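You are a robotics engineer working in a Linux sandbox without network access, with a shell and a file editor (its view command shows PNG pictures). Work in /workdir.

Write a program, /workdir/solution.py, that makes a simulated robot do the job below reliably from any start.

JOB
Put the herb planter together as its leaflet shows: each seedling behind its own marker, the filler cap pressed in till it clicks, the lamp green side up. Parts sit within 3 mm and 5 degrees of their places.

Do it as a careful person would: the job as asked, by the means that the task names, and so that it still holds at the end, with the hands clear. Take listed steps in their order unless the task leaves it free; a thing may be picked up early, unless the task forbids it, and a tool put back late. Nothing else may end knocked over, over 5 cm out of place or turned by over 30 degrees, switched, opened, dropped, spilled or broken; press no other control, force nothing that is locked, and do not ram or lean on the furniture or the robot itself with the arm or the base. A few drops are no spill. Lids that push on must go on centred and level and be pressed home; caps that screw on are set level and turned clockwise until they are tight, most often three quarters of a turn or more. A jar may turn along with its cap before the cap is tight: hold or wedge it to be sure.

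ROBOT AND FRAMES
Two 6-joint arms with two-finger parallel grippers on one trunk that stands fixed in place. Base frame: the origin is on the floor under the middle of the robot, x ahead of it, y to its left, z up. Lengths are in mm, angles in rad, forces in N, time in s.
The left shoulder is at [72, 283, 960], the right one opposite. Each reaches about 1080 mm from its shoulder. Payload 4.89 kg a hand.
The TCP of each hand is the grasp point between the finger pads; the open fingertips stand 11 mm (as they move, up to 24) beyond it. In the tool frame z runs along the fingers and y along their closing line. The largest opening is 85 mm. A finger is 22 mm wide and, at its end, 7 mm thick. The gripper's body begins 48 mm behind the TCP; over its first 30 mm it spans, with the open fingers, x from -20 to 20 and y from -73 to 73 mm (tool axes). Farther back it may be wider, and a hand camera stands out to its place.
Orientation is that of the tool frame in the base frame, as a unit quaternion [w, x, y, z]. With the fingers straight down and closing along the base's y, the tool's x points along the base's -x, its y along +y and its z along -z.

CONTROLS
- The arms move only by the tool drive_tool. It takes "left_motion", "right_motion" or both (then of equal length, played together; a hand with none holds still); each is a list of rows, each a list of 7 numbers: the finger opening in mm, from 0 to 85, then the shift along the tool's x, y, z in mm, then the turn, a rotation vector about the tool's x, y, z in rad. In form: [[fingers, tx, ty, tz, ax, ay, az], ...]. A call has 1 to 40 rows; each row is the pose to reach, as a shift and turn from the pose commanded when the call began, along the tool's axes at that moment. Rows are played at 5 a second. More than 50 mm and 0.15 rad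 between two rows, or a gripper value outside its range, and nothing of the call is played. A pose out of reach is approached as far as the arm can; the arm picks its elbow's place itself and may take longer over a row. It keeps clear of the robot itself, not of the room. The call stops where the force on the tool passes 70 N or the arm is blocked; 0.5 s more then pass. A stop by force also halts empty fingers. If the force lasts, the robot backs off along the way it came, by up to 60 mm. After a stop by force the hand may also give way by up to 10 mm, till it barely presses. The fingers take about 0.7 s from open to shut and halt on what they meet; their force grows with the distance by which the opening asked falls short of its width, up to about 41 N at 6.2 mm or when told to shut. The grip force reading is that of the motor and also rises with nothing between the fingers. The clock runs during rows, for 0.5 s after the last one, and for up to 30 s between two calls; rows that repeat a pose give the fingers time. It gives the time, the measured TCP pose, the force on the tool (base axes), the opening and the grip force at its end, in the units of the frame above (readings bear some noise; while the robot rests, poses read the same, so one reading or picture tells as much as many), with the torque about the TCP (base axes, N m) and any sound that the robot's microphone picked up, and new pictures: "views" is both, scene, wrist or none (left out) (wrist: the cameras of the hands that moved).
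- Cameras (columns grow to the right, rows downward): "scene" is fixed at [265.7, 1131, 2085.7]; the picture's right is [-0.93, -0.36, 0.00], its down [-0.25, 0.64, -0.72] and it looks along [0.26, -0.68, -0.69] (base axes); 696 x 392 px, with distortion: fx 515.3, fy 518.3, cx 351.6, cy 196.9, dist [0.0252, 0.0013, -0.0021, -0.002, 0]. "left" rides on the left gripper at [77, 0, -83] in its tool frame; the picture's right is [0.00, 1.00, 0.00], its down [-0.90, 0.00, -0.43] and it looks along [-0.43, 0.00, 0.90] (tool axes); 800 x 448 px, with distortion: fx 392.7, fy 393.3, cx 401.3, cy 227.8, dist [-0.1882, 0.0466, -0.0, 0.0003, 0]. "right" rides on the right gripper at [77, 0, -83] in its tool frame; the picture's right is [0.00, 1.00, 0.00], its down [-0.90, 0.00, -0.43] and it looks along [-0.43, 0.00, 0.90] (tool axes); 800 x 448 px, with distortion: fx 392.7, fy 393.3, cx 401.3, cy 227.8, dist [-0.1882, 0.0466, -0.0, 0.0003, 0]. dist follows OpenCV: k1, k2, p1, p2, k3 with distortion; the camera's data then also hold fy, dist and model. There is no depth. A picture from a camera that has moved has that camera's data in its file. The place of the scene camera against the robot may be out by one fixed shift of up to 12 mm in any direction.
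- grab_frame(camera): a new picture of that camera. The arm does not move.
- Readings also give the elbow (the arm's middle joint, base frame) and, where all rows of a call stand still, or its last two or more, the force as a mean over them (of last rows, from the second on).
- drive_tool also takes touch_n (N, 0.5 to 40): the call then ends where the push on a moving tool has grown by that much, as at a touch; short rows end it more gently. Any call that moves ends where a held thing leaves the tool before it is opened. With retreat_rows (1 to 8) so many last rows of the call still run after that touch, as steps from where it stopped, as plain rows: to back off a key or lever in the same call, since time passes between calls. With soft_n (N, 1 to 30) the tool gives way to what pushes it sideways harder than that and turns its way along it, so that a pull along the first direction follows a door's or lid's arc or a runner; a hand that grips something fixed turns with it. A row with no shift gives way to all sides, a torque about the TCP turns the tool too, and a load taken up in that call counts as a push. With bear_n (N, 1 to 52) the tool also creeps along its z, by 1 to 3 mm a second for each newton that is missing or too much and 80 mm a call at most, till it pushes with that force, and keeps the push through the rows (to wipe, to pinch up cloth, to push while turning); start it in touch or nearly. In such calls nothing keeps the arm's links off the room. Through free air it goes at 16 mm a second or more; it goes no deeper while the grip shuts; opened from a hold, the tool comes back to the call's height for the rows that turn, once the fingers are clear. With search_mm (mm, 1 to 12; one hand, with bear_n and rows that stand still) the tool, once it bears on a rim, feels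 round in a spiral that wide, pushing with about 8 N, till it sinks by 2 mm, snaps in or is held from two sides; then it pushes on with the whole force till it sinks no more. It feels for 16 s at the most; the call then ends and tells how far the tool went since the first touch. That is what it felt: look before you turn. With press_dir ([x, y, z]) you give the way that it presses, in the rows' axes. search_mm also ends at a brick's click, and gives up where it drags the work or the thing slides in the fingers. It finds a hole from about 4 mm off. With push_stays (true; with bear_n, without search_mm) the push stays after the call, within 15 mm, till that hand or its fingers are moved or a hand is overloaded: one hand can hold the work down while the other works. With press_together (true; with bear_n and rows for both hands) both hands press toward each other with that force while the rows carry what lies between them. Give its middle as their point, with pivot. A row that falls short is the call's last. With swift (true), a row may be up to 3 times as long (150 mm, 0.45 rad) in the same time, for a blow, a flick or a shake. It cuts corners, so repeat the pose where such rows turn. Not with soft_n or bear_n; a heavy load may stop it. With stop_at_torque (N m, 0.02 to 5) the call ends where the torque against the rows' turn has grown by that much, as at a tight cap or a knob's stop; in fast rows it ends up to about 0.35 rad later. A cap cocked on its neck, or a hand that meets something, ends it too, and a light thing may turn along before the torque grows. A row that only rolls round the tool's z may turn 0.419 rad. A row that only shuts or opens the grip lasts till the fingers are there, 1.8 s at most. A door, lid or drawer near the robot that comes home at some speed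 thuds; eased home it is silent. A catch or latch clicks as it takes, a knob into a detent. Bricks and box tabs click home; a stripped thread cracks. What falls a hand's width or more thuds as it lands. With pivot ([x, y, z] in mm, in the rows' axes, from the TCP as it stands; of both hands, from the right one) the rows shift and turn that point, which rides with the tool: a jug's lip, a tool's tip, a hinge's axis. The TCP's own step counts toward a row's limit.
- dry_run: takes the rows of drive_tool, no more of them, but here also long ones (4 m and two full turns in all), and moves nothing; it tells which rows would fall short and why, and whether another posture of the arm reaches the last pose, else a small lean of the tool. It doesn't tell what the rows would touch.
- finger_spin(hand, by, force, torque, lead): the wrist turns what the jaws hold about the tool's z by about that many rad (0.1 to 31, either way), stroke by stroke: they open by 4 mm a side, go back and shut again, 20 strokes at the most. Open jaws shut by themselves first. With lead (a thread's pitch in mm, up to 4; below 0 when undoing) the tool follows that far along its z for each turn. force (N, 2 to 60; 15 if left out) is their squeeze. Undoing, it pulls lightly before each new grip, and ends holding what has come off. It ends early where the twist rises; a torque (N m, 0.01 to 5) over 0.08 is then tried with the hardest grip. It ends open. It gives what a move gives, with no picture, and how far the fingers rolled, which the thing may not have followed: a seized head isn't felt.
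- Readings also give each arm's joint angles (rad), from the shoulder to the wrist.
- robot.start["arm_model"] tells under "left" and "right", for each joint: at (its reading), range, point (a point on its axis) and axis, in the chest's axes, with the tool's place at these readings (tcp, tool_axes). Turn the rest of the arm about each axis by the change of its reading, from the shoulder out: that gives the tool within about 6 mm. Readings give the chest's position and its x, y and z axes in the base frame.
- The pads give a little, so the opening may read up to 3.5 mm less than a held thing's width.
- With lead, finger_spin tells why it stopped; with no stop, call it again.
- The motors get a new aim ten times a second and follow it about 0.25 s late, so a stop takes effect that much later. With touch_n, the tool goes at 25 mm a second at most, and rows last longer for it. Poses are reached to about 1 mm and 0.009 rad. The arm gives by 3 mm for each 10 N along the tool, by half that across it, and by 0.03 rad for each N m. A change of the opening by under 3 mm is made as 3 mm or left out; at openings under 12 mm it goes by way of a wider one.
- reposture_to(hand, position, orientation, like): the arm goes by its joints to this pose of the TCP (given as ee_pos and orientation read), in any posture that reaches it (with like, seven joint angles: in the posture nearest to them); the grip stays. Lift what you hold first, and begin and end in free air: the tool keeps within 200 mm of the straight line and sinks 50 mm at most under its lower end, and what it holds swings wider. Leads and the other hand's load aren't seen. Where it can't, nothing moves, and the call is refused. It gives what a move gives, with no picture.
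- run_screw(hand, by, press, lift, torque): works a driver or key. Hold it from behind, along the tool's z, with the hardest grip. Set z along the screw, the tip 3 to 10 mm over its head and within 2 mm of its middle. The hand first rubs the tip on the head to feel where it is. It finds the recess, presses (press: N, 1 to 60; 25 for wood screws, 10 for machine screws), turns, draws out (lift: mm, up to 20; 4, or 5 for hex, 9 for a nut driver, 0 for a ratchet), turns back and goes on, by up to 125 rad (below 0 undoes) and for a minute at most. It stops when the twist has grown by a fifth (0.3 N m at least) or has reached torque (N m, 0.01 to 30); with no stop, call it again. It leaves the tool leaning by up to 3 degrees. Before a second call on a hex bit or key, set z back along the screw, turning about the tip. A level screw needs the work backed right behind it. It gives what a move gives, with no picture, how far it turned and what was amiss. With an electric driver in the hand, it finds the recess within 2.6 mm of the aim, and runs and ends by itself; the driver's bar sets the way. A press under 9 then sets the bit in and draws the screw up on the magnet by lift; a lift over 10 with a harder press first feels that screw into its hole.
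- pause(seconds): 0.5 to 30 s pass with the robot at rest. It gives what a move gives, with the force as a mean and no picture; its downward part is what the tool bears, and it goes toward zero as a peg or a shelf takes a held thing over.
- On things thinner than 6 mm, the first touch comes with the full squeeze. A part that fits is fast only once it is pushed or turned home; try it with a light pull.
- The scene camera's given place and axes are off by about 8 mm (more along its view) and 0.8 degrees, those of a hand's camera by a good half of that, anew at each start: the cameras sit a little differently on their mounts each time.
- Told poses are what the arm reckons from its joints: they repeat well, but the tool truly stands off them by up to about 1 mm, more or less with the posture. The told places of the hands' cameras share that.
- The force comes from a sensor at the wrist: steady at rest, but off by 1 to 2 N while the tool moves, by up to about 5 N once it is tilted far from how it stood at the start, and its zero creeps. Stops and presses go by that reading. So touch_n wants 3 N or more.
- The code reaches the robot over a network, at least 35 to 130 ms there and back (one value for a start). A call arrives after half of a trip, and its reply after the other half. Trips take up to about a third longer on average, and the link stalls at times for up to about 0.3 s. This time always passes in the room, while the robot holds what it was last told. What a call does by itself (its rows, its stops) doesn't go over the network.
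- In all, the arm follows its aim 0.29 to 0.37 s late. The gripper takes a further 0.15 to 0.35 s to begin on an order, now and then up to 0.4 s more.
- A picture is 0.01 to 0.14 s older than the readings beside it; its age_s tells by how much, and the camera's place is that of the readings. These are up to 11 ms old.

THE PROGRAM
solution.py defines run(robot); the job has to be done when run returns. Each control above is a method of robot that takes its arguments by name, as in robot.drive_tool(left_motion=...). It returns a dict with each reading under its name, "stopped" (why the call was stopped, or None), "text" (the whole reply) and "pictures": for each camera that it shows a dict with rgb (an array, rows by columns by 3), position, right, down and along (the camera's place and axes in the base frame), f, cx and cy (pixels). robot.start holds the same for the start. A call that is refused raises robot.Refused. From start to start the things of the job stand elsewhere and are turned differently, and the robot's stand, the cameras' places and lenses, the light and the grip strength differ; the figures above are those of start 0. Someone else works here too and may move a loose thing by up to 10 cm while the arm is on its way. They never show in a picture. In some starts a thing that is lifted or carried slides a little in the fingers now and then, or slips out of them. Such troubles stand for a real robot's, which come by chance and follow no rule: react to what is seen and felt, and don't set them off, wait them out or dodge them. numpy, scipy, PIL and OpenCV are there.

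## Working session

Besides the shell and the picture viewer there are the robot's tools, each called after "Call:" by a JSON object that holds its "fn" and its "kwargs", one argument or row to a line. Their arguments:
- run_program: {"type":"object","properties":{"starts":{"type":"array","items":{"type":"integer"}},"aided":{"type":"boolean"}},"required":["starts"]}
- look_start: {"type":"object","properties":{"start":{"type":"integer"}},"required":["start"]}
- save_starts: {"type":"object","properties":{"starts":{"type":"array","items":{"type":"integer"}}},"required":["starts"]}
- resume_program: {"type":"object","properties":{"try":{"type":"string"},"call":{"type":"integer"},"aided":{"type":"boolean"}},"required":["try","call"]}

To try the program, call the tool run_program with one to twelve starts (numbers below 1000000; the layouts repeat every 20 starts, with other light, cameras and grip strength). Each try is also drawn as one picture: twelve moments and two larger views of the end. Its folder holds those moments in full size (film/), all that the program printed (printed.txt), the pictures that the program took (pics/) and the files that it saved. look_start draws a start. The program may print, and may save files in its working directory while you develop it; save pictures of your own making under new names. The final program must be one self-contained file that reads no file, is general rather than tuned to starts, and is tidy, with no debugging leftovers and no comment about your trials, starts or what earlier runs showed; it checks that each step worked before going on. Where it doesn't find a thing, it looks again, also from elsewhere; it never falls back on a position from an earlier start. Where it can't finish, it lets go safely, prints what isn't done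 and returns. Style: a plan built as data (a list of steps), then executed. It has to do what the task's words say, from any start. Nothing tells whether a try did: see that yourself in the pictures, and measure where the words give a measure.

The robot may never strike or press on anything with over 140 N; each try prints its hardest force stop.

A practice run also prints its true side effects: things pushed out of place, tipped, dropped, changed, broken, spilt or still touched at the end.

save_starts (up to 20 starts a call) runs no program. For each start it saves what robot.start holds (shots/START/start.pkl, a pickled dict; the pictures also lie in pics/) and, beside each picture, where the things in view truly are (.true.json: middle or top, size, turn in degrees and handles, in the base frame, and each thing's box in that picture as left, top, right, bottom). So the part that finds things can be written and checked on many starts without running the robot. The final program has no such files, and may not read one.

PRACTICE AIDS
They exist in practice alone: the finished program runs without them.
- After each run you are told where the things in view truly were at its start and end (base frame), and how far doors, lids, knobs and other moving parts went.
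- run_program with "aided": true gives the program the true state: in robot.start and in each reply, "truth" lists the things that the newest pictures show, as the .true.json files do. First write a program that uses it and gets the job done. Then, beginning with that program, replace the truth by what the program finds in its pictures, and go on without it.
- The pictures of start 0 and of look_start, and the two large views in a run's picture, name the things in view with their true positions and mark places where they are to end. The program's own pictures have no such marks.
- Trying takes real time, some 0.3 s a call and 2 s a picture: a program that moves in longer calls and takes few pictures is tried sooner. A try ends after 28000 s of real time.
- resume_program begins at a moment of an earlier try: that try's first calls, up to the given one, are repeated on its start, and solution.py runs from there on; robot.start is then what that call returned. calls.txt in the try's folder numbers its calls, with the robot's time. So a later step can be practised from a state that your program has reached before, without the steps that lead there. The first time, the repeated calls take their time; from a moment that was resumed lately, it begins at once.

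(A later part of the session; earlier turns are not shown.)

```bash
cd /workdir; wc -l src/*.py; cat src/f_steps.py
```

```text
  120 src/a_geometry.py
  325 src/b_shapes.py
  265 src/c_vision.py
  168 src/d_arms.py
  310 src/e_bench.py
  571 src/f_steps.py
 1759 total

# ---------------------------------------------------------------- the plan

# point: where the pads meet the part; heading: 0 closes along its y; bite: how far the
# fingertips go beyond the point; squeeze and spread: the openings to hold and to clear it;
# tilts: how far the tool may lean from the part's z; cost: how much other grips are preferred;
# soft: the part bears only a few newtons.
Grip = namedtuple('Grip', 'point heading width bite squeeze spread tilts cost soft', defaults=[False])
UPRIGHT = (0, 10, 20, 30, 38, 45, 52, -10, -20, -30, -38, -45, -52)
STEEP = (52, 60, 70, -60, -70)
CROSSWISE = (77, 90, 105, -77, -90, -105)
UPENDED = (120, 135, -120, -135)
GRIPS = {
    'float': [Grip((0, 0, -16), 0, 12, 10, 0, 32, UPRIGHT[:7], 0),
              Grip((0, 0, -22), 0, 12, 2, 0, 32, STEEP, 15),
              Grip((0, 0, -50), 0, 12, 6, 0, 32, CROSSWISE, 10)],
    'deck': [Grip((0, -34.4, -4), heading, 51, bite, 0, 62, tilts, 0) for heading in (0, 180)
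             for bite, tilts in ((4.5, (0,)), (3, (10, -10)))]
            + [Grip((x, 12, -4), heading, 29, 4.5, 0, 42, (0,), 15) for x in (-36, 36) for heading in (90, 270)],
    'cup': [Grip((0, 0, -5), 0, 56, 7, 48.5, 68, UPRIGHT + STEEP[1:], 0),
            Grip((0, 0, -7), 0, 56, 10, 48.5, 68, CROSSWISE, 0),
            Grip((0, 0, -38), 0, 39, 6, 35, 62, UPENDED, 10)],
    'seedling': [Grip((0, 0, -8), 0, 35, 7, 31, 47, UPRIGHT + STEEP[1:], 0, soft=True),
                 Grip((0, 0, -6), 0, 35, 5, 31, 47, UPRIGHT[:2], 15, soft=True),
                 Grip((0, 0, -12), 0, 35, 10, 31, 47, CROSSWISE, 0, soft=True)],
    'marker': [Grip((0, 0, -7), heading, 38, bite, 0, 49, tilts, 9 - bite) for heading in (90, 270)
               for bite, tilts in ((9, UPRIGHT), (-3, (70, -70)), (-5, (60, -60)), (0.8, (90, -90)))],
    'cap': [Grip((0, 0, -5), 0, 36, 4.5, 33, 48, UPRIGHT, 0),
            Grip((0, 0, -7), 0, 36, -2, 33, 48, (45, 52, 60, -45, -52) + UPENDED, 15)],
    'post': [Grip((0, 0, -40), 0, 14, 14, 0, 34, UPRIGHT[:7], 0),
             Grip((0, 0, -65), 0, 14, 14, 0, 34, UPRIGHT[3:7], -3),
             *[Grip((0, 0, -65), 0, 14, bite, 0, 34, (tilt, -tilt), 30 - 3 * bite)
               for tilt, bite in ((70, 2), (60, 0), (48, -2.5))],
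             Grip((0, 0, -100), 0, 14, 5, 0, 34, (90, -90), 10)],
    'lamp': [Grip((x, 0, -6), heading, 36, 9, 0, 50, UPRIGHT, abs(x) / 3)
             for x in (0, -25, 25, -50, 50) for heading in (0, 180)],
}
FINGERTIPS = Grip((0, 0, 0), 0, 0, 0, 0, 0, UPRIGHT[:3], 0)

# gauges: the big parts on which the right and the left camera are calibrated.
Survey = namedtuple('Survey', 'title gauges')
# seat: the part's top on its base; entry: how far it goes in; hover: how far over its seat it is
# lined up; drop: how far over it it may be let go; push: the force with which it may feel for its
# hole; aside: for a part that hides its base, where it is held beside its seat to see the base;
# loose: its seat does not centre it, so it is measured more closely.
Insert = namedtuple('Insert', 'title kind base seat entry hover drop push aside loose', defaults=(0, 10, (), False))
Press = namedtuple('Press', 'title kind forces')
Check = namedtuple('Check', 'title')

COLUMNS = {'sage': -CUP_PITCH, 'dill': 0.0, 'mint': CUP_PITCH}
PLAN = [
    Survey('find the parts', ('deck', 'trough')),
    Insert('float into its tube', 'float', 'trough', (*FLOAT_AT, 36), 35, 50),
    Insert('deck onto the trough', 'deck', 'trough', (0, 0, 10), 6, 56, drop=2, aside=((120, 110),)),
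    *[Insert(f'net cup for the {herb}', 'cup', 'deck', (COLUMNS[herb], CUP_ROW, 10), 45, 60, drop=12)
      for herb in reversed(HERBS)],
    *[Insert(f'{herb} seedling', f'{herb} seedling', 'deck', (COLUMNS[herb], CUP_ROW, 27), 53, 66,
             drop=10, push=0, loose=True) for herb in HERBS],
    *[Insert(f'{herb} marker', f'{herb} marker', 'deck', (COLUMNS[herb], SLOT_ROW, 26), 24, 38, drop=6)
      for herb in HERBS],
    Insert('filler cap into its hole', 'cap', 'deck', (*CAP_AT, 14), 5, 26, drop=3),
    Press('filler cap pressed till it clicks', 'cap', (12, 20, 28, 36, 44, 52)),
    Insert('left post', 'post', 'deck', (-POST_SPAN, CUP_ROW, 154), 45, 67),
    Insert('right post', 'post', 'deck', (POST_SPAN, CUP_ROW, 154), 45, 67),
    Insert('lamp, green side up', 'lamp', 'deck', (0, CUP_ROW, 151), 19, 34, aside=((120, -110), (-120, -110))),
    Check('last look at the planter'),
]
MOST_TRIES = 12

# ---------------------------------------------------------------- handling parts

STAND_OFF = 70.0
PAD_GIVE = 0.1  # mm for each N of grip
IN_HAND = (0.3, 0.8, 0.3, 0.5, 0.5, 0.8)  # likely errors of a held part as it was gripped
# How it may have slid since, the commoner way first: how far sunk, how far swung, and likely errors.
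SLIDES = [((2.5, 5, 8, 11, -3, -7, -11), (0,), (0.4, 1.2, 0.3, 0.6, 0.6, 1.5)),
          ((0, 6, -6), (-5, 5, -10, 10, -16, 16), (0.5, 4, 0.5, 2, 0.6, 3))]
SIDESTEPS = (0, 0, 3, -3, 5.5, -5.5)  # along the camera's sight, for one try at a seat after another
Berth = namedtuple('Berth', 'at entry hover drop push')  # a pose to take a part from or bring it to
Way = namedtuple('Way', 'cost arm grip hold tool')       # hold: the tool in the part's frame


def holds(shape, grips):
    """The ways to grip a part: their cost, the grip, and the tool in the part's frame."""
    ways = []
    for grip in grips:
        for tilt in grip.tilts:
            tool = (shift(*grip.point) @ turn(Z, grip.heading) @ turn(Y, -tilt) @ DOWN
                    @ shift(z=grip.bite - fingertip(grip.width)))
            if shape.distance(carry(tool, hand_points(grip.spread)[2]), 20).min() > 3:
                ways.append((grip.cost + 3 * (tilt < 0), grip, tool))
    return ways


def squared(held, planned, point):
    """A part's pose in the tool's frame, once the pads have centred it and squared it to themselves."""
    axes = swing(held[:3, :3] @ planned[1, :3], Y) @ pose(held[:3, :3])
    return shift(*carry(held, point) * [1, 0, 1]) @ axes @ shift(*-point)


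def seen_in_hand(views, kind, gripped, squash):
    """A held part's fit in the tool's frame, and whether it has slid from the pose it was gripped in."""
    down, pads = -views[-1].tool[2, :3], 12 * Z
    views, frame = [view.in_tool_frame() for view in views], shift(*pads) @ swing(Z, down * [1, 0, 1])

    def seen(guess, freedom):
        found = fit(views, kind, squash @ guess, freedom, frame=frame)
        return found._replace(at=found.at @ inverse(squash @ guess) @ guess)

    def merit(found):
        return found.edges + 0.4 * found.colours

    best = first = seen(gripped, IN_HAND)
    for depths, swings, freedom in SLIDES:
        if best.edges < 0.82:
            fits = [seen(shift(*sunk * down) @ about(pads, turn(Y, swung)) @ gripped, freedom)
                    for sunk, swung in product(depths, swings)]
            best = max([best] + [found for found in fits if good(found)
                                 and min(found.edges - best.edges, merit(found) - merit(best)) > 0.1], key=merit)
    return best, best is not first


def sits(shape, at, seat, within=3.0):
    """Whether a pose is that of a seat, within so many mm, and five degrees for every three of them."""
    seat = nearest(shape, seat, at)
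    x, y, _ = carry(at - seat, -Z * min(shape.height / 2, 25))
    return max(np.hypot(x, y), abs(carry(at - seat, shape.skin)[:, 2]).max() - 0.8, 0.6 * turned(at, seat)) < within


class Hands(Bench):
    """Takes parts up and puts them down."""

    def best_way(self, arm, grip, hold, thing, berth, limit=np.inf, lax=0):
        """The easiest way for the hand to meet a part in a berth; its cost is endless if there is none."""
        things, best = self.others(thing), Way(np.inf, arm, grip, hold, None)
        floor = min(self.table + BOARD, carry(berth.at, thing.shape.skin)[:, 2].min())
        for count, spun in enumerate(spins(thing.shape, berth.at)):
            tool = spun @ hold
            lean = angle(tool[:3, 2], -Z)
            cost = lean / 10 + (lean / 17) ** 2 + 40 * count * thing.shape.half_turn
            if cost > min(limit, best.cost) or not all(
                    arm.reaches(stop, 4 - lax) for stop in (tool, tool @ shift(z=-STAND_OFF), shift(z=berth.hover) @ tool)):
                continue
            posture = arm.posture(tool)
            cost += abs(posture.roll) / 60 + 60 / (posture.slack + 5)
            cost += 12 * sum(apart(tool, failed) < 15 and turned(tool, failed) < 25 for failed in self.letdowns)
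            if cost > min(limit, best.cost):
                continue
            gaps = self.gaps(arm, tool, grip.width, things, floor=floor)
            if berth.drop and -berth.drop - lax < gaps.min() < 0:
                tool = shift(z=min(0.3 - gaps.min(), berth.drop)) @ tool
                gaps = self.gaps(arm, tool, grip.width, things, floor=floor)
            passes = [(tool @ shift(z=-back), grip.spread) for back in (0, 15, 35, STAND_OFF)]
            for stop, opening in passes + [(shift(z=berth.hover * share) @ tool, grip.width) for share in (0.5, 1)]:
                if gaps.min() >= -lax:
                    gaps = np.minimum(gaps, self.gaps(arm, stop, opening, things, floor=floor))
            cost += 6 * np.sum(np.clip(1 - gaps / 10, 0, 1) ** 2)
            if gaps.min() >= -lax and cost < best.cost:
                best = Way(cost, arm, grip, hold, tool)
        return best

    def way_in(self, arm, berth):
        """The way to bring the held thing into a berth, if need be with less than the usual room."""
        for lax in (0, 3):
            way = self.best_way(arm, arm.grip, inverse(arm.hold), arm.load, berth, lax=lax)
            if way.cost < np.inf:
                return way
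        return None

    def choose(self, thing, start, goal, options):
        """The arm and grip with which a thing can be both taken from one berth and put into another."""
        best = Way(np.inf, None, None, None, None)
        for cost, arm, grip, hold in options:
            take = self.best_way(arm, grip, hold, thing, start, best.cost - cost)
            cost += take.cost
            if cost < best.cost:
                cost += self.best_way(arm, grip, hold, thing, goal, best.cost - cost).cost
                best = take._replace(cost=cost) if cost < best.cost else best
        return best

    def options(self, thing, berth=None):
        """All arms and grips for a thing, or those that can meet it in a berth."""
        return [(cost, arm, grip, hold) for cost, grip, hold in holds(thing.shape, GRIPS[thing.family])
                for arm in self.arms if not berth or self.best_way(arm, grip, hold, thing, berth).cost < np.inf]

    def rests(self, thing, at):
        """Berths in which a thing may wait: where it is at a pose, or in front of the trough."""
        shape, lying = thing.shape, Thing(thing.kind, at)
        spots = [(*lying.middle[:2], lying.skin[:, 2].min())]
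        spots += [(*carry(trough.at, (0, -125, 0))[:2], self.table) for trough in self.all('trough')]
        leans = [0] * (0 in shape.stands) + [lean for lean in shape.lies if lean < 120]
        for spot, lean in product(spots, leans):
            for yaw in range(0, 360, 30) if lean else [0]:
                rest = shift(*spot) @ shape.resting(turn(X, lean), yaw)
                skin = carry(rest, shape.skin)
                if (spot[2] < self.table + 12 and skin[:, 0].min() > WORKSPACE[0, 0] + 25
                        and all(other.distance(skin, 10).min() > 8 for other in self.others(thing))):
                    yield Berth(rest, 0, 40, 4, 0)

    def detour(self, thing, start, goal):
        """A way to a rest from which a thing can go to its goal, or at least is no longer upside down."""
        takes, puts = self.options(thing, start), self.options(thing, goal)
        best = Way(np.inf, None, None, None, None), None
        for rest in self.rests(thing, thing.at):
            way = self.choose(thing, start, rest, takes)
            if way.cost < best[0].cost:
                onward = self.choose(thing, rest._replace(drop=0), goal, puts).cost
                cost = way.cost + (min(onward, 200) if thing.at[2, 2] < -0.5 else onward)
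                best = (way._replace(cost=cost), rest) if cost < best[0].cost else best
        return best

    def fetch(self, thing, way, rise):
        """Takes a thing and lifts it clear."""
        arm, grip, hold = way.arm, way.grip, inverse(thing.at) @ way.tool
        arm.opening = grip.spread
        views = [self.go(arm, way.tool @ shift(z=-STAND_OFF), look=True)]
        self.letdowns.append(way.tool)
        self.confirm(thing, views)
        arm.move(thing.at @ hold @ shift(z=-STAND_OFF))
        thing.doubtful, arm.grip = True, grip
        if arm.feel(arm.aim[:3, 2] * STAND_OFF, 5):
            if apart(arm.at, thing.at @ hold) > 3:
                raise Trouble(f'the hand met something on its way to the {thing.kind}')
            hold = inverse(thing.at) @ arm.aim @ shift(z=-1.5)
        views.append(arm.move(thing.at @ hold, look=True))
        for some in (views[1:], views):
            self.confirm(thing, some)
        miss = carry(inverse(arm.at), (thing.at @ hold)[:3, 3]) * [1, 1, 0]
        if np.linalg.norm(miss) > 0.7:
            arm.move(arm.aim @ shift(*miss))
        held = inverse(arm.at) @ thing.at
        (arm.pinch if grip.soft else arm.fingers)(grip.squeeze)
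        if not (arm.pinches or grip.soft) or not (grip.squeeze or grip.width) - 4 < arm.width < grip.width + 3:
            raise Trouble(f'the fingers missed the {thing.kind}')
        self.letdowns.pop()
        self.things += self.holder(thing)
        thing.home, thing.doubtful = thing.at, False
        arm.load, arm.setbacks, arm.misses, arm.sounds = thing, 0, 0, ''
        arm.hold = arm.gripped = squared(held, inverse(hold), carry(hold, fingertip(grip.width) * Z))
        self.look_at_load(arm, [arm.move(shift(z=rise) @ arm.aim, look=True)])

    def look_at_load(self, arm, views):
        """Sees how the held thing sits in the fingers, and whether it is still there."""
        thing, grip, tool = arm.load, arm.grip, views[-1].tool
        span = arm.width + PAD_GIVE * arm.pressure
        squash = pose(np.diag([1, np.clip(span / grip.width, 0.8, 1) if grip.squeeze else 1, 1]))
        found, slid = seen_in_hand(views, thing.kind, arm.gripped, squash)
        if slid:
            arm.gripped = found.at
        if not arm.pinches and (found.edges < 0.5 or found.colours < 0.45 or not grip.soft):
            arm.load, thing.doubtful = None, True
            raise Trouble(f'the {thing.kind} has left the {arm.side} hand')
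        arm.hold = found.at if good(found) else arm.gripped
        thing.at = tool @ arm.hold

    def lower(self, arm, goal, berth, early):
        """Lowers the held thing by feel till the tool is at its goal, or early mm over it.
< truncated lines 266-279 >
...h.push, **search)
                if search and left() > berth.entry - early - 3:
                    break
        return left()

    def release(self, arm):
        """Opens the fingers and draws the hand back. Returns a picture of what it has left."""
        if arm.load:
            arm.load.doubtful, arm.load = True, None
        arm.fingers(arm.grip.spread)
        arm.grip = None
        return arm.move(arm.drawn_in(arm.aim @ shift(z=-STAND_OFF)), look=True)

    def set_down(self, arm, berths):
        """Puts the held thing into the first of the berths that takes it."""
        for berth in berths:
            if way := self.way_in(arm, berth):
                self.go(arm, shift(z=berth.hover) @ way.tool)
                if self.lower(arm, way.tool, berth, 0) < max(6, berth.entry / 2):
                    break
                arm.move(shift(z=way.tool[2, 3] + berth.hover - arm.aim[2, 3]) @ arm.aim)
        else:
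            arm.feel(-Z * (arm.load.skin[:, 2].min() - self.table), 3.5)
        self.release(arm)

    def put_back(self, arm):
        thing = arm.load
        socket = thing.shape.socket * bool(self.holder(Thing(thing.kind, thing.home)))
        self.things = [other for other in self.things if other.kind != 'holder' or other.distance(
            carry(thing.home, [(0, 0, -thing.shape.height)]))[0] > 0]
        home = Berth(thing.home, socket, 60, 3, 8 * bool(socket and not thing.shape.leafy))
        self.set_down(arm, [home, *self.rests(thing, thing.home)])


# ---------------------------------------------------------------- doing the steps

class Job(Hands):
    """Carries the steps of a plan out, and keeps track of those that are done."""

    def __init__(self, robot, plan):
        super().__init__(robot, ['trough', *(step.kind for step in plan if isinstance(step, Insert)), 'leaflet'])
        self.plan = plan
        self.done = {}  # the steps that are done, each with its part
        self.troubles = Counter()  # how often each step has gone wrong
        self.missing[0].fitted = True

    def undone(self):
        return [step for step in self.plan if step not in self.done]

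    def carry_out(self, step):
        action = {Survey: self.survey, Insert: self.insert, Press: self.press, Check: self.check}[type(step)]
        self.done[step] = action(step)

    def the(self, kind):
        """The known things of a kind, after a search of the table if there are none."""
        for sweeps in ([], SWEEPS):
            self.comb(sweeps)
            if self.all(kind):
                return self.all(kind)[0]
        raise Trouble(f'the {kind} is not to be seen')

    def berth(self, step):
        return Berth(self.the(step.base).at @ shift(*step.seat), step.entry, step.hover, step.drop, step.push)

    def seated(self, thing, at, step):
        """Whether a pose is a step's seat. A loose part is first tried for better than is needed."""
        return sits(thing.shape, at, self.berth(step).at, 2.3 if step.loose and self.troubles[step] < 3 else 3.2)

    def base(self):
        """The part by which the planter's place is told."""
        return next((deck for deck in self.all('deck') + self.missing if deck.kind == 'deck' and deck.fitted),
                    next(iter(self.all('trough')), None))

    # ------------------------------------------------------------ the steps

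    def survey(self, step):
        albums = [(self.calibrate(arm, gauge), self.half(arm)) for arm, gauge in zip(self.arms, step.gauges)]
        for arm, (views, _) in zip(self.arms, albums):
            self.balance(arm, views)
        middle = self.the('trough').at[1, 3]
        self.region = np.c_[WORKSPACE[:, 0], [middle - TABLE_SPAN, middle + TABLE_SPAN]]
        self.gather('leaflet', [([view for views, _ in albums for view in views], WORKSPACE)], 0)
        self.gather_all(self.missing, albums, 3)
        self.comb(SWEEPS[1:])

    def insert(self, step):
        loose = [thing for thing in self.all(step.kind) if not thing.fitted]
        arm = next((arm for arm in self.arms if arm.load), None)
        if arm and arm.load not in loose:
            self.put_back(arm)
            raise Trouble('another part was in the hand')
        thing = next((thing for thing in loose if not arm and self.seated(thing, thing.at, step)), None)
        if not thing:
            thing = self.deliver(arm or self.take(step), step)
        thing.fitted, thing.doubtful = True, False
        return thing

    def take(self, step):
        """Gets a part for a step into a hand that can bring it to its seat. Returns the arm."""
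        for _ in range(4):
            if all(thing.fitted for thing in self.all(step.kind)):
                self.comb(SWEEPS)
            goal = self.berth(step)
            starts = {thing: Berth(thing.at, 0, step.hover, 0, 0) for thing in self.all(step.kind) if not thing.fitted}
            if not starts:
                raise Trouble(f'no {step.kind} is to be seen')
            ways = {thing: self.choose(thing, start, goal, self.options(thing)) for thing, start in starts.items()}
            thing = min(ways, key=lambda thing: ways[thing].cost)
            way, rest = (ways[thing], None) if ways[thing].cost < np.inf else self.detour(thing, starts[thing], goal)
            if way.cost == np.inf:
                thing.doubtful = True
                raise Trouble(f'there is no way to grip the {thing.kind}')
            self.fetch(thing, way, step.hover)
            if not rest:
                return way.arm
            self.set_down(way.arm, [rest, starts[thing]._replace(drop=4)])
            self.hunt(thing)
        raise Trouble(f'the {step.kind} does not come to lie handily')

    def line_up(self, arm, step):
        """Brings the held thing over its seat, by sight. Returns the tool's pose with the thing
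        seated, and how far over that it has to be let go."""
        thing, planned, base = arm.load, arm.gripped, self.the(step.base)
        way = self.way_in(arm, self.berth(step))
        if not way:
            raise Trouble(f'the {thing.kind} cannot be brought to its seat as it is held')
        early = round((way.tool @ arm.hold)[2, 3] - self.berth(step).at[2, 3], 2)
        above = shift(z=step.hover - early) @ way.tool
        if step.aside:
            stops = [arm.drawn_in(shift(*base.at[:3, :3] @ (*by, 30)) @ above) for by in step.aside]
            self.confirm(base, [self.go(arm, stop, look=True) for stop in stops])
        views = [self.go(arm, arm.drawn_in(shift(z=14) @ above), look=True), arm.move(above, look=True)]
        for last in (False, False, True):
            self.look_at_load(arm, views)
            if apart(arm.gripped, planned) > 3 or turned(arm.gripped, planned) > 3:
                raise Trouble(f'the {thing.kind} has slid in the fingers')
            if not step.aside:
                self.confirm(base, views)
            hover = shift(z=step.hover) @ nearest(thing.shape, self.berth(step).at, thing.at)
            motion = hover @ inverse(thing.at)
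            if last or apart(hover, thing.at) < 1.5 and turned(hover, thing.at) < 0.5:
                break
            views[1] = arm.move(motion @ arm.aim, look=True)
        sidestep = unit(np.cross(arm.aim[:3, 1], Z)) * SIDESTEPS[arm.misses] * bool(step.push)
        goal = pose((motion @ arm.aim)[:3, :3], (motion @ views[1].tool)[:3, 3] + sidestep)
        arm.move(shift(*arm.aim[:3, 3] - arm.at[:3, 3]) @ goal)
        return shift(z=-step.hover) @ goal, early

    def deliver(self, arm, step):
        """Puts the held thing into its seat, lets go and looks at it."""
        thing = arm.load
        goal, early = self.line_up(arm, step)
        berth = self.berth(step)
        if self.lower(arm, goal, berth, early) > np.clip(step.entry / 2, 3, 6):
            arm.move(shift(z=goal[2, 3] + step.hover - arm.aim[2, 3]) @ arm.aim)
            arm.misses += 1
            self.the(step.base).doubtful = arm.misses == (1 if step.aside else 3)
            raise Trouble(f'the {thing.kind} did not go in')
        thing.at = nearest(thing.shape, berth.at, thing.at)
        arm.hold = inverse(arm.at) @ thing.at
        found = self.measure(thing, [self.release(arm)], SEATED)
        if step.loose or not (good(found) and weight(found) > 1.1 and self.seated(thing, found.at, step)):
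            self.hunt(thing)
            if thing in self.missing or not self.seated(thing, thing.at, step):
                raise Trouble(f'the {thing.kind} does not sit right')
        return thing

    def press(self, step):
        cap = self.the(step.kind)
        berth = Berth(cap.at, 0, 20, 0, 0)
        way = min((self.best_way(arm, grip, hold, cap, berth) for _, grip, hold in holds(cap.shape, [FINGERTIPS])
                   for arm in self.arms), key=lambda way: way.cost)
        if way.cost == np.inf:
            raise Trouble(f'there is no way to press the {cap.kind}')
        arm, hold, heard = way.arm, inverse(cap.at) @ way.tool, any('snap' in arm.sounds for arm in self.arms)
        arm.opening = 0
        self.confirm(self.base(), [self.go(arm, way.tool @ shift(z=-STAND_OFF), look=True)])
        arm.move(shift(z=10) @ cap.at @ hold)
        arm.grip, arm.sounds = FINGERTIPS, ''
        if not touched(arm.feel(-Z * 16, 1.5)):
            cap.doubtful = True
            raise Trouble(f'the {cap.kind} is not under the fingers')
        for force in step.forces:
            arm.push(force)
            if heard or 'snap' in arm.sounds:
                break
        self.release(arm)
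        if not heard and 'snap' not in arm.sounds:
            print(f'No click was heard from the {cap.kind}; it is looked at instead.')
            views = self.look_around(arm, cap.middle)
            self.confirm(self.base(), views)
            if self.measure(cap, views, STANDING).at[2, 3] > cap.at[2, 3]:
                raise Trouble(f'the {cap.kind} is not home')
        return cap

    def check(self, step):
        base = self.the('deck')
        views = self.look_around(self.handiest(base.middle), base.middle + 50 * Z, FROM_THE_FRONT)
        self.confirm(base, views)
        for thing in self.mounted():
            thing.doubtful = self.astray(thing, views)
        if any(thing.doubtful for thing in self.things):
            raise Trouble('a part does not seem to sit right')

    # ------------------------------------------------------------ putting things right

    def mounted(self):
        """The parts that sit in the planter's trough and deck."""
        return [thing for thing in self.things if thing.fitted and thing.kind not in ('trough', 'deck')]

    def astray(self, thing, views):
        """Whether the pictures show that a thing is not in the seat that it was put in."""
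        step = next(step for step, part in self.done.items() if part is thing and isinstance(step, Insert))
        seat = self.berth(step).at
        found = self.measure(thing, views, SEATED)
        if good(found):
            return not sits(thing.shape, found.at, seat, 4.5)
        return found.colours < 0.3 or found.count > 40 and found.edges < 0.4

    def gone(self, thing, views):
        """Whether a thing has left its place; if it has not, its pose is noted anew."""
        found = self.measure(thing, views, TUMBLED if thing.doubtful and not thing.fitted else None)
        if good(found):
            self.relocate(thing, found.at)
        return not good(found) and (thing.doubtful or found.count > 40)

    def seek(self, things, album):
        for thing in things:
            self.lose(thing)
        self.gather_all(things, album, 5)

    def covered(self):
        """Whether a loose deck may hide the trough. Level and at its seat's height it is in the
        trough, and so tells where that stands."""
        step = next(step for step in self.plan if isinstance(step, Insert) and step.kind == 'deck')
        for deck, trough in product(self.all('deck'), self.all('trough')):
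            if deck.fitted or trough.distance(deck.skin, 20).min() > 15:
                return False
            seat = shift(z=self.berth(step).at[2, 3] - deck.at[2, 3]) @ levelled(deck.at)
            if sits(deck.shape, deck.at, seat) and apart(seat, trough.at) < 40:
                self.relocate(trough, seat @ inverse(shift(*step.seat)))
        return self.base().kind == 'trough'

    def hunt(self, thing):
        """Finds a thing again whose place is in doubt, and whatever it may have upset."""
        spot = np.r_[np.clip(thing.middle[:2], *self.region), min(thing.middle[2], self.table + 60)]
        views = self.look_around(self.handiest(spot), spot)
        album = [(views, spot[:2] + [[-170], [170]])]
        near = [other for other in self.solid() if other.distance(spot[None])[0] < 150 or other is thing]
        self.seek([other for other in near if not other.fitted and self.gone(other, views)], album)
        if self.base() in near and not self.covered() and self.gone(self.base(), views):
            self.seek([self.base()], album)
        if self.base() in self.things:
            strays = [other for other in self.mounted() if other in near and self.astray(other, views)]
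            self.done = {step: part for step, part in self.done.items() if part not in strays}
            for other in strays:
                other.fitted = False
            self.seek(strays, album)
        for other in near:
            other.doubtful = False
        self.comb(SWEEPS)

    def recover(self):
        """Frees the hands after a trouble, unless it is worth going on, and finds what is in doubt."""
        for arm in self.arms:
            if arm.load:
                arm.setbacks += 1
                self.look_at_load(arm, [arm.look()])
                if arm.setbacks > 6 or arm.misses == len(SIDESTEPS):
                    self.put_back(arm)
            elif arm.grip:
                self.release(arm)
        while doubts := [thing for thing in self.things if thing.doubtful]:
            self.hunt(doubts[0])

    def finish(self):
        """Lets go of what is still held and takes both hands away."""
        for arm, _ in product(self.arms, range(3)):
            try:
                if arm.load:
                    self.look_at_load(arm, [arm.look()])
                    self.put_back(arm)
                elif arm.grip:
                    self.release(arm)
                self.park(arm)
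            except Trouble as trouble:
                print(f'While clearing away: {trouble}')


def run(robot):
    job = Job(robot, PLAN)
    while job.undone() and job.troubles[job.undone()[0]] < MOST_TRIES:
        try:
            job.recover()
            job.carry_out(job.undone()[0])
        except Trouble as trouble:
            step = job.undone()[0]
            job.troubles[step] += 1
            print(f'{step.title}: {trouble}')
    job.finish()
    print('Not done: ' + '; '.join(step.title for step in job.undone()) if job.undone() else 'The planter is done.')
```

```bash
cd /workdir; sed -n 258,285p src/f_steps.py; cat src/d_arms.py
```

```text
        Returns how far it stayed over that."""
        def left():
            return arm.at[2, 3] - goal[2, 3] - early

        stopped = arm.feel(-Z * max(0.1, left() + early - berth.entry - 4), 3.5)
        if not stopped:
            arm.trim(shift(z=berth.entry + 4) @ goal)
        beyond = 3 if berth.push and not early else 0.5 - min(early, 0.5)
        for height, stride in ((berth.entry - early - 6, 1.2), (6, 3.5), (-beyond, 1.2)):
            if not stopped and left() > max(height, -beyond) + 0.5:
                stopped = arm.feel(-Z * (left() - max(height, -beyond)), stride)
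        for search in ({}, {'search_mm': 3}, {'search_mm': 3}):
            if touched(stopped) and berth.push and left() > 2:
                arm.push(berth.push, **search)
                if search and left() > berth.entry - early - 3:
                    break
        return left()

    def release(self, arm):
        """Opens the fingers and draws the hand back. Returns a picture of what it has left."""
        if arm.load:
            arm.load.doubtful, arm.load = True, None
        arm.fingers(arm.grip.spread)
        arm.grip = None
        return arm.move(arm.drawn_in(arm.aim @ shift(z=-STAND_OFF)), look=True)

    def set_down(self, arm, berths):
        """Puts the held thing into the first of the berths that takes it."""

# ---------------------------------------------------------------- the arms

OPEN = 85.0
Posture = namedtuple('Posture', 'slack roll pan aslant bones')


class Arm:
    """One arm with its hand, its camera and what it holds."""

    def __init__(self, robot, side):
        self.robot, self.side = robot, side
        self.sign = 1 if side == 'left' else -1
        self.shoulder = np.array([60.0, 420.0 * self.sign, 960.0])
        self.mount, self.balance = np.eye(4), np.ones(3)
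        self.calibrated = False
        self.opening = OPEN
        self.grip = None     # the grip in use, from the approach till the hand is clear again
        self.load = None     # the thing in the hand
        self.gripped = None  # its pose in the tool's frame as it was taken
        self.hold = None     # that pose as it was last seen
        self.setbacks = 0    # troubles since it was taken
        self.misses = 0      # how many of them were failures to get it in
        self.sounds = ''     # what was heard since then
        self.read(robot.start)
        self.aim = self.at

    def read(self, reply):
        w, x, y, z = reply[f'{self.side}_orientation']
        self.at = pose(Rotation.from_quat([x, y, z, w]).as_matrix(), reply[f'{self.side}_ee_pos'])
        self.width = reply[f'{self.side}_grip_width']
        self.pressure = reply[f'{self.side}_finger_force']
        self.sounds += str(reply.get('heard') or '')
        self.reply = reply
        if self.load:
            self.load.at = self.at @ self.hold

    @property
    def pinches(self):
        """Whether the jaws, at rest, bear on something."""
        return self.width > self.opening + 1.5 or self.opening > 0 and self.pressure > 0.6

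    def posture(self, tool):
        """The reach left at a pose, the turns of the last and the first joint, how far the tool
        leans out of the arm's plane, and points in the links."""
        along = tool[:3, 2]
        wrist = tool[:3, 3] - 242 * along
        x, y, _ = wrist - self.shoulder
        pan = np.arctan2(y, x) + self.sign * np.arcsin(134 / max(np.hypot(x, y), 135))
        left = np.array([-np.sin(pan), np.cos(pan), 0])
        pivot = unit(np.cross(along, left))
        knee = wrist - 100 * pivot
        end = knee + 134 * self.sign * left
        span, line = np.linalg.norm(end - self.shoulder), unit(end - self.shoulder)
        near = (span ** 2 + 425 ** 2 - 392 ** 2) / (2 * span)
        elbow = self.shoulder + near * line + np.sqrt(max(425 ** 2 - near ** 2, 0)) * np.cross(line, left)
        roll = np.arctan2(-tool[:3, 0] @ np.cross(pivot, along), -tool[:3, 0] @ pivot)
        bones = [a + np.arange(count)[:, None] / count * (b - a) for a, b, count in (
            (wrist + 50 * along, wrist, 1), (wrist, knee, 3), (knee, end, 3), (end, elbow, 9))]
        return Posture(817 - span, np.degrees(roll), np.degrees(pan), 90 - angle(along, left), np.vstack(bones))

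    def reaches(self, tool, spare=4):
        if angle(tool[:3, 2], -Z) > 80 - spare:
            return False
        posture = self.posture(tool)
        return spare <= posture.slack < 520 and abs(posture.roll) < 170 - spare and abs(posture.aslant) < 62 - spare

    def drawn_in(self, tool, by=0):
        """A pose moved toward the shoulder by so much, or as far as it takes to reach it."""
        toward = unit((self.shoulder - tool[:3, 3]) * [1, 1, 0])
        while by < 400 and self.posture(shift(*toward * by) @ tool).slack < 4:
            by += 8
        return shift(*toward * by) @ tool

    def bearing(self, tool):
        """A pose's place, its turn about the upright as the last joint is wound, and its lean after that."""
        level, posture = swing(tool[:3, 2], -Z) @ tool, self.posture(tool)
        yaw = np.degrees(np.arctan2(-level[1, 0], -level[0, 0]))
        yaw += 360 * round((posture.pan + posture.roll - yaw) / 360)
        return np.r_[tool[:3, 3], yaw, rotvec(turn(Z, -yaw) @ tool @ inverse(DOWN))]

    def line(self, start, goal, stride, swivel=6, eased=False):
        """Poses on the way to a goal; what hangs upright at both ends stays upright."""
        a, b = self.bearing(start), self.bearing(goal)
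        turning = abs(b[3] - a[3]) + np.degrees(np.linalg.norm(b[4:] - a[4:]))
        steps = max(apart(start, goal) / stride, turning / swivel, 0.1) * (1.5 if eased else 1)
        shares = np.linspace(0, 1, int(np.ceil(steps)) + 1)[1:]
        if eased:
            shares = shares ** 2 * (3 - 2 * shares)
        return [shift(*c[:3]) @ turn(Z, c[3]) @ twist(c[4:]) @ DOWN for c in a + shares[:, None] * (b - a)]

    def drive(self, poses, views='none', first_opening=None, **guards):
        """Plays poses as rows. Tells why it was stopped, if it was."""
        while poses:
            count = min([40] + [k for k, tool in enumerate(poses) if k and turned(self.aim, tool) > 150])
            played, poses = poses[:count], poses[count:]
            steps = [inverse(self.aim) @ tool for tool in played]
            rows = [[float(value) for value in (self.opening, *step[:3, 3], *rotvec(step))] for step in steps]
            rows[0][0] = first_opening or rows[0][0]
            try:
                self.read(self.robot.drive_tool(**{f'{self.side}_motion': rows},
                                                views='none' if poses else views, **guards))
            except self.robot.Refused as refusal:
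                raise Trouble(f'a move of the {self.side} arm was refused: {refusal}') from None
            astray = apart(played[-1], self.at) > 4 or turned(played[-1], self.at) > 2
            self.aim = self.at if astray or self.reply['stopped'] else played[-1]
            if self.reply['stopped']:
                return self.reply['stopped']
        return None

    def move(self, *goals, look=False):
        """Goes through free air by straight lines, and takes a picture at the end if asked."""
        for corners in (goals, goals[-1:]):
            poses = [self.aim]
            for goal in corners:
                poses += self.line(poses[-1], goal, 35 if self.load else 45, eased=True)
            stopped = self.drive(poses[1:] + poses[-1:], views='wrist' if look else 'none')
            if stopped:
                raise Trouble(f'the {self.side} arm was {stopped}')
            if self.aim is not self.at:
                break
        if apart(self.at, goals[-1]) > 8:
            raise Trouble(f'the {self.side} arm fell short')
        if len(poses) > 3:
            self.aim = shift(*0.6 * (self.at[:3, 3] - self.aim[:3, 3])) @ self.aim
        return View(self.reply['pictures'][self.side], self) if look else None

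    def look(self):
        """A picture from where it is, once the fingers are at rest."""
        self.fingers(self.opening)
        return View(self.robot.grab_frame(camera=self.side)['pictures'][self.side], self)

    def trim(self, goal, within=0.25):
        """Goes to a pose close by, making up for what the arm lags behind its aim."""
        for _ in range(3):
            self.move(shift(*self.aim[:3, 3] - self.at[:3, 3]) @ goal)
            if apart(self.at, goal) < within:
                break

    def feel(self, way, stride, force=5):
        """Goes straight by so much, or till it touches something. Tells why it stopped, if it did."""
        start, was = self.aim, self.at[:3, 3]
        stopped = self.drive(self.line(start, shift(*way) @ start, stride), touch_n=force)
        if touched(stopped):
            self.aim = shift(*unit(way) * (unit(way) @ (self.at[:3, 3] - was))) @ start
        return stopped

    def push(self, force, **search):
        """Presses straight down on what it touches."""
        self.drive([self.aim] * 6, bear_n=force, press_dir=[float(-v) for v in self.aim[2, :3]], **search)
        self.aim = self.at

    def fingers(self, opening):
        self.opening = opening
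        for _ in range(3):
            if not self.drive([self.aim] * 4):
                break

    def pinch(self, opening):
        """Shuts on a soft part. The jaws halt a little short and would make up for that with a jerk,
        so once they are there, no more is asked of them than they have done."""
        self.opening = opening + 0.7
        self.drive([self.aim] * 2, first_opening=opening)
        self.fingers(self.width)


def touched(stopped):
    return 'as was asked' in (stopped or '')
```

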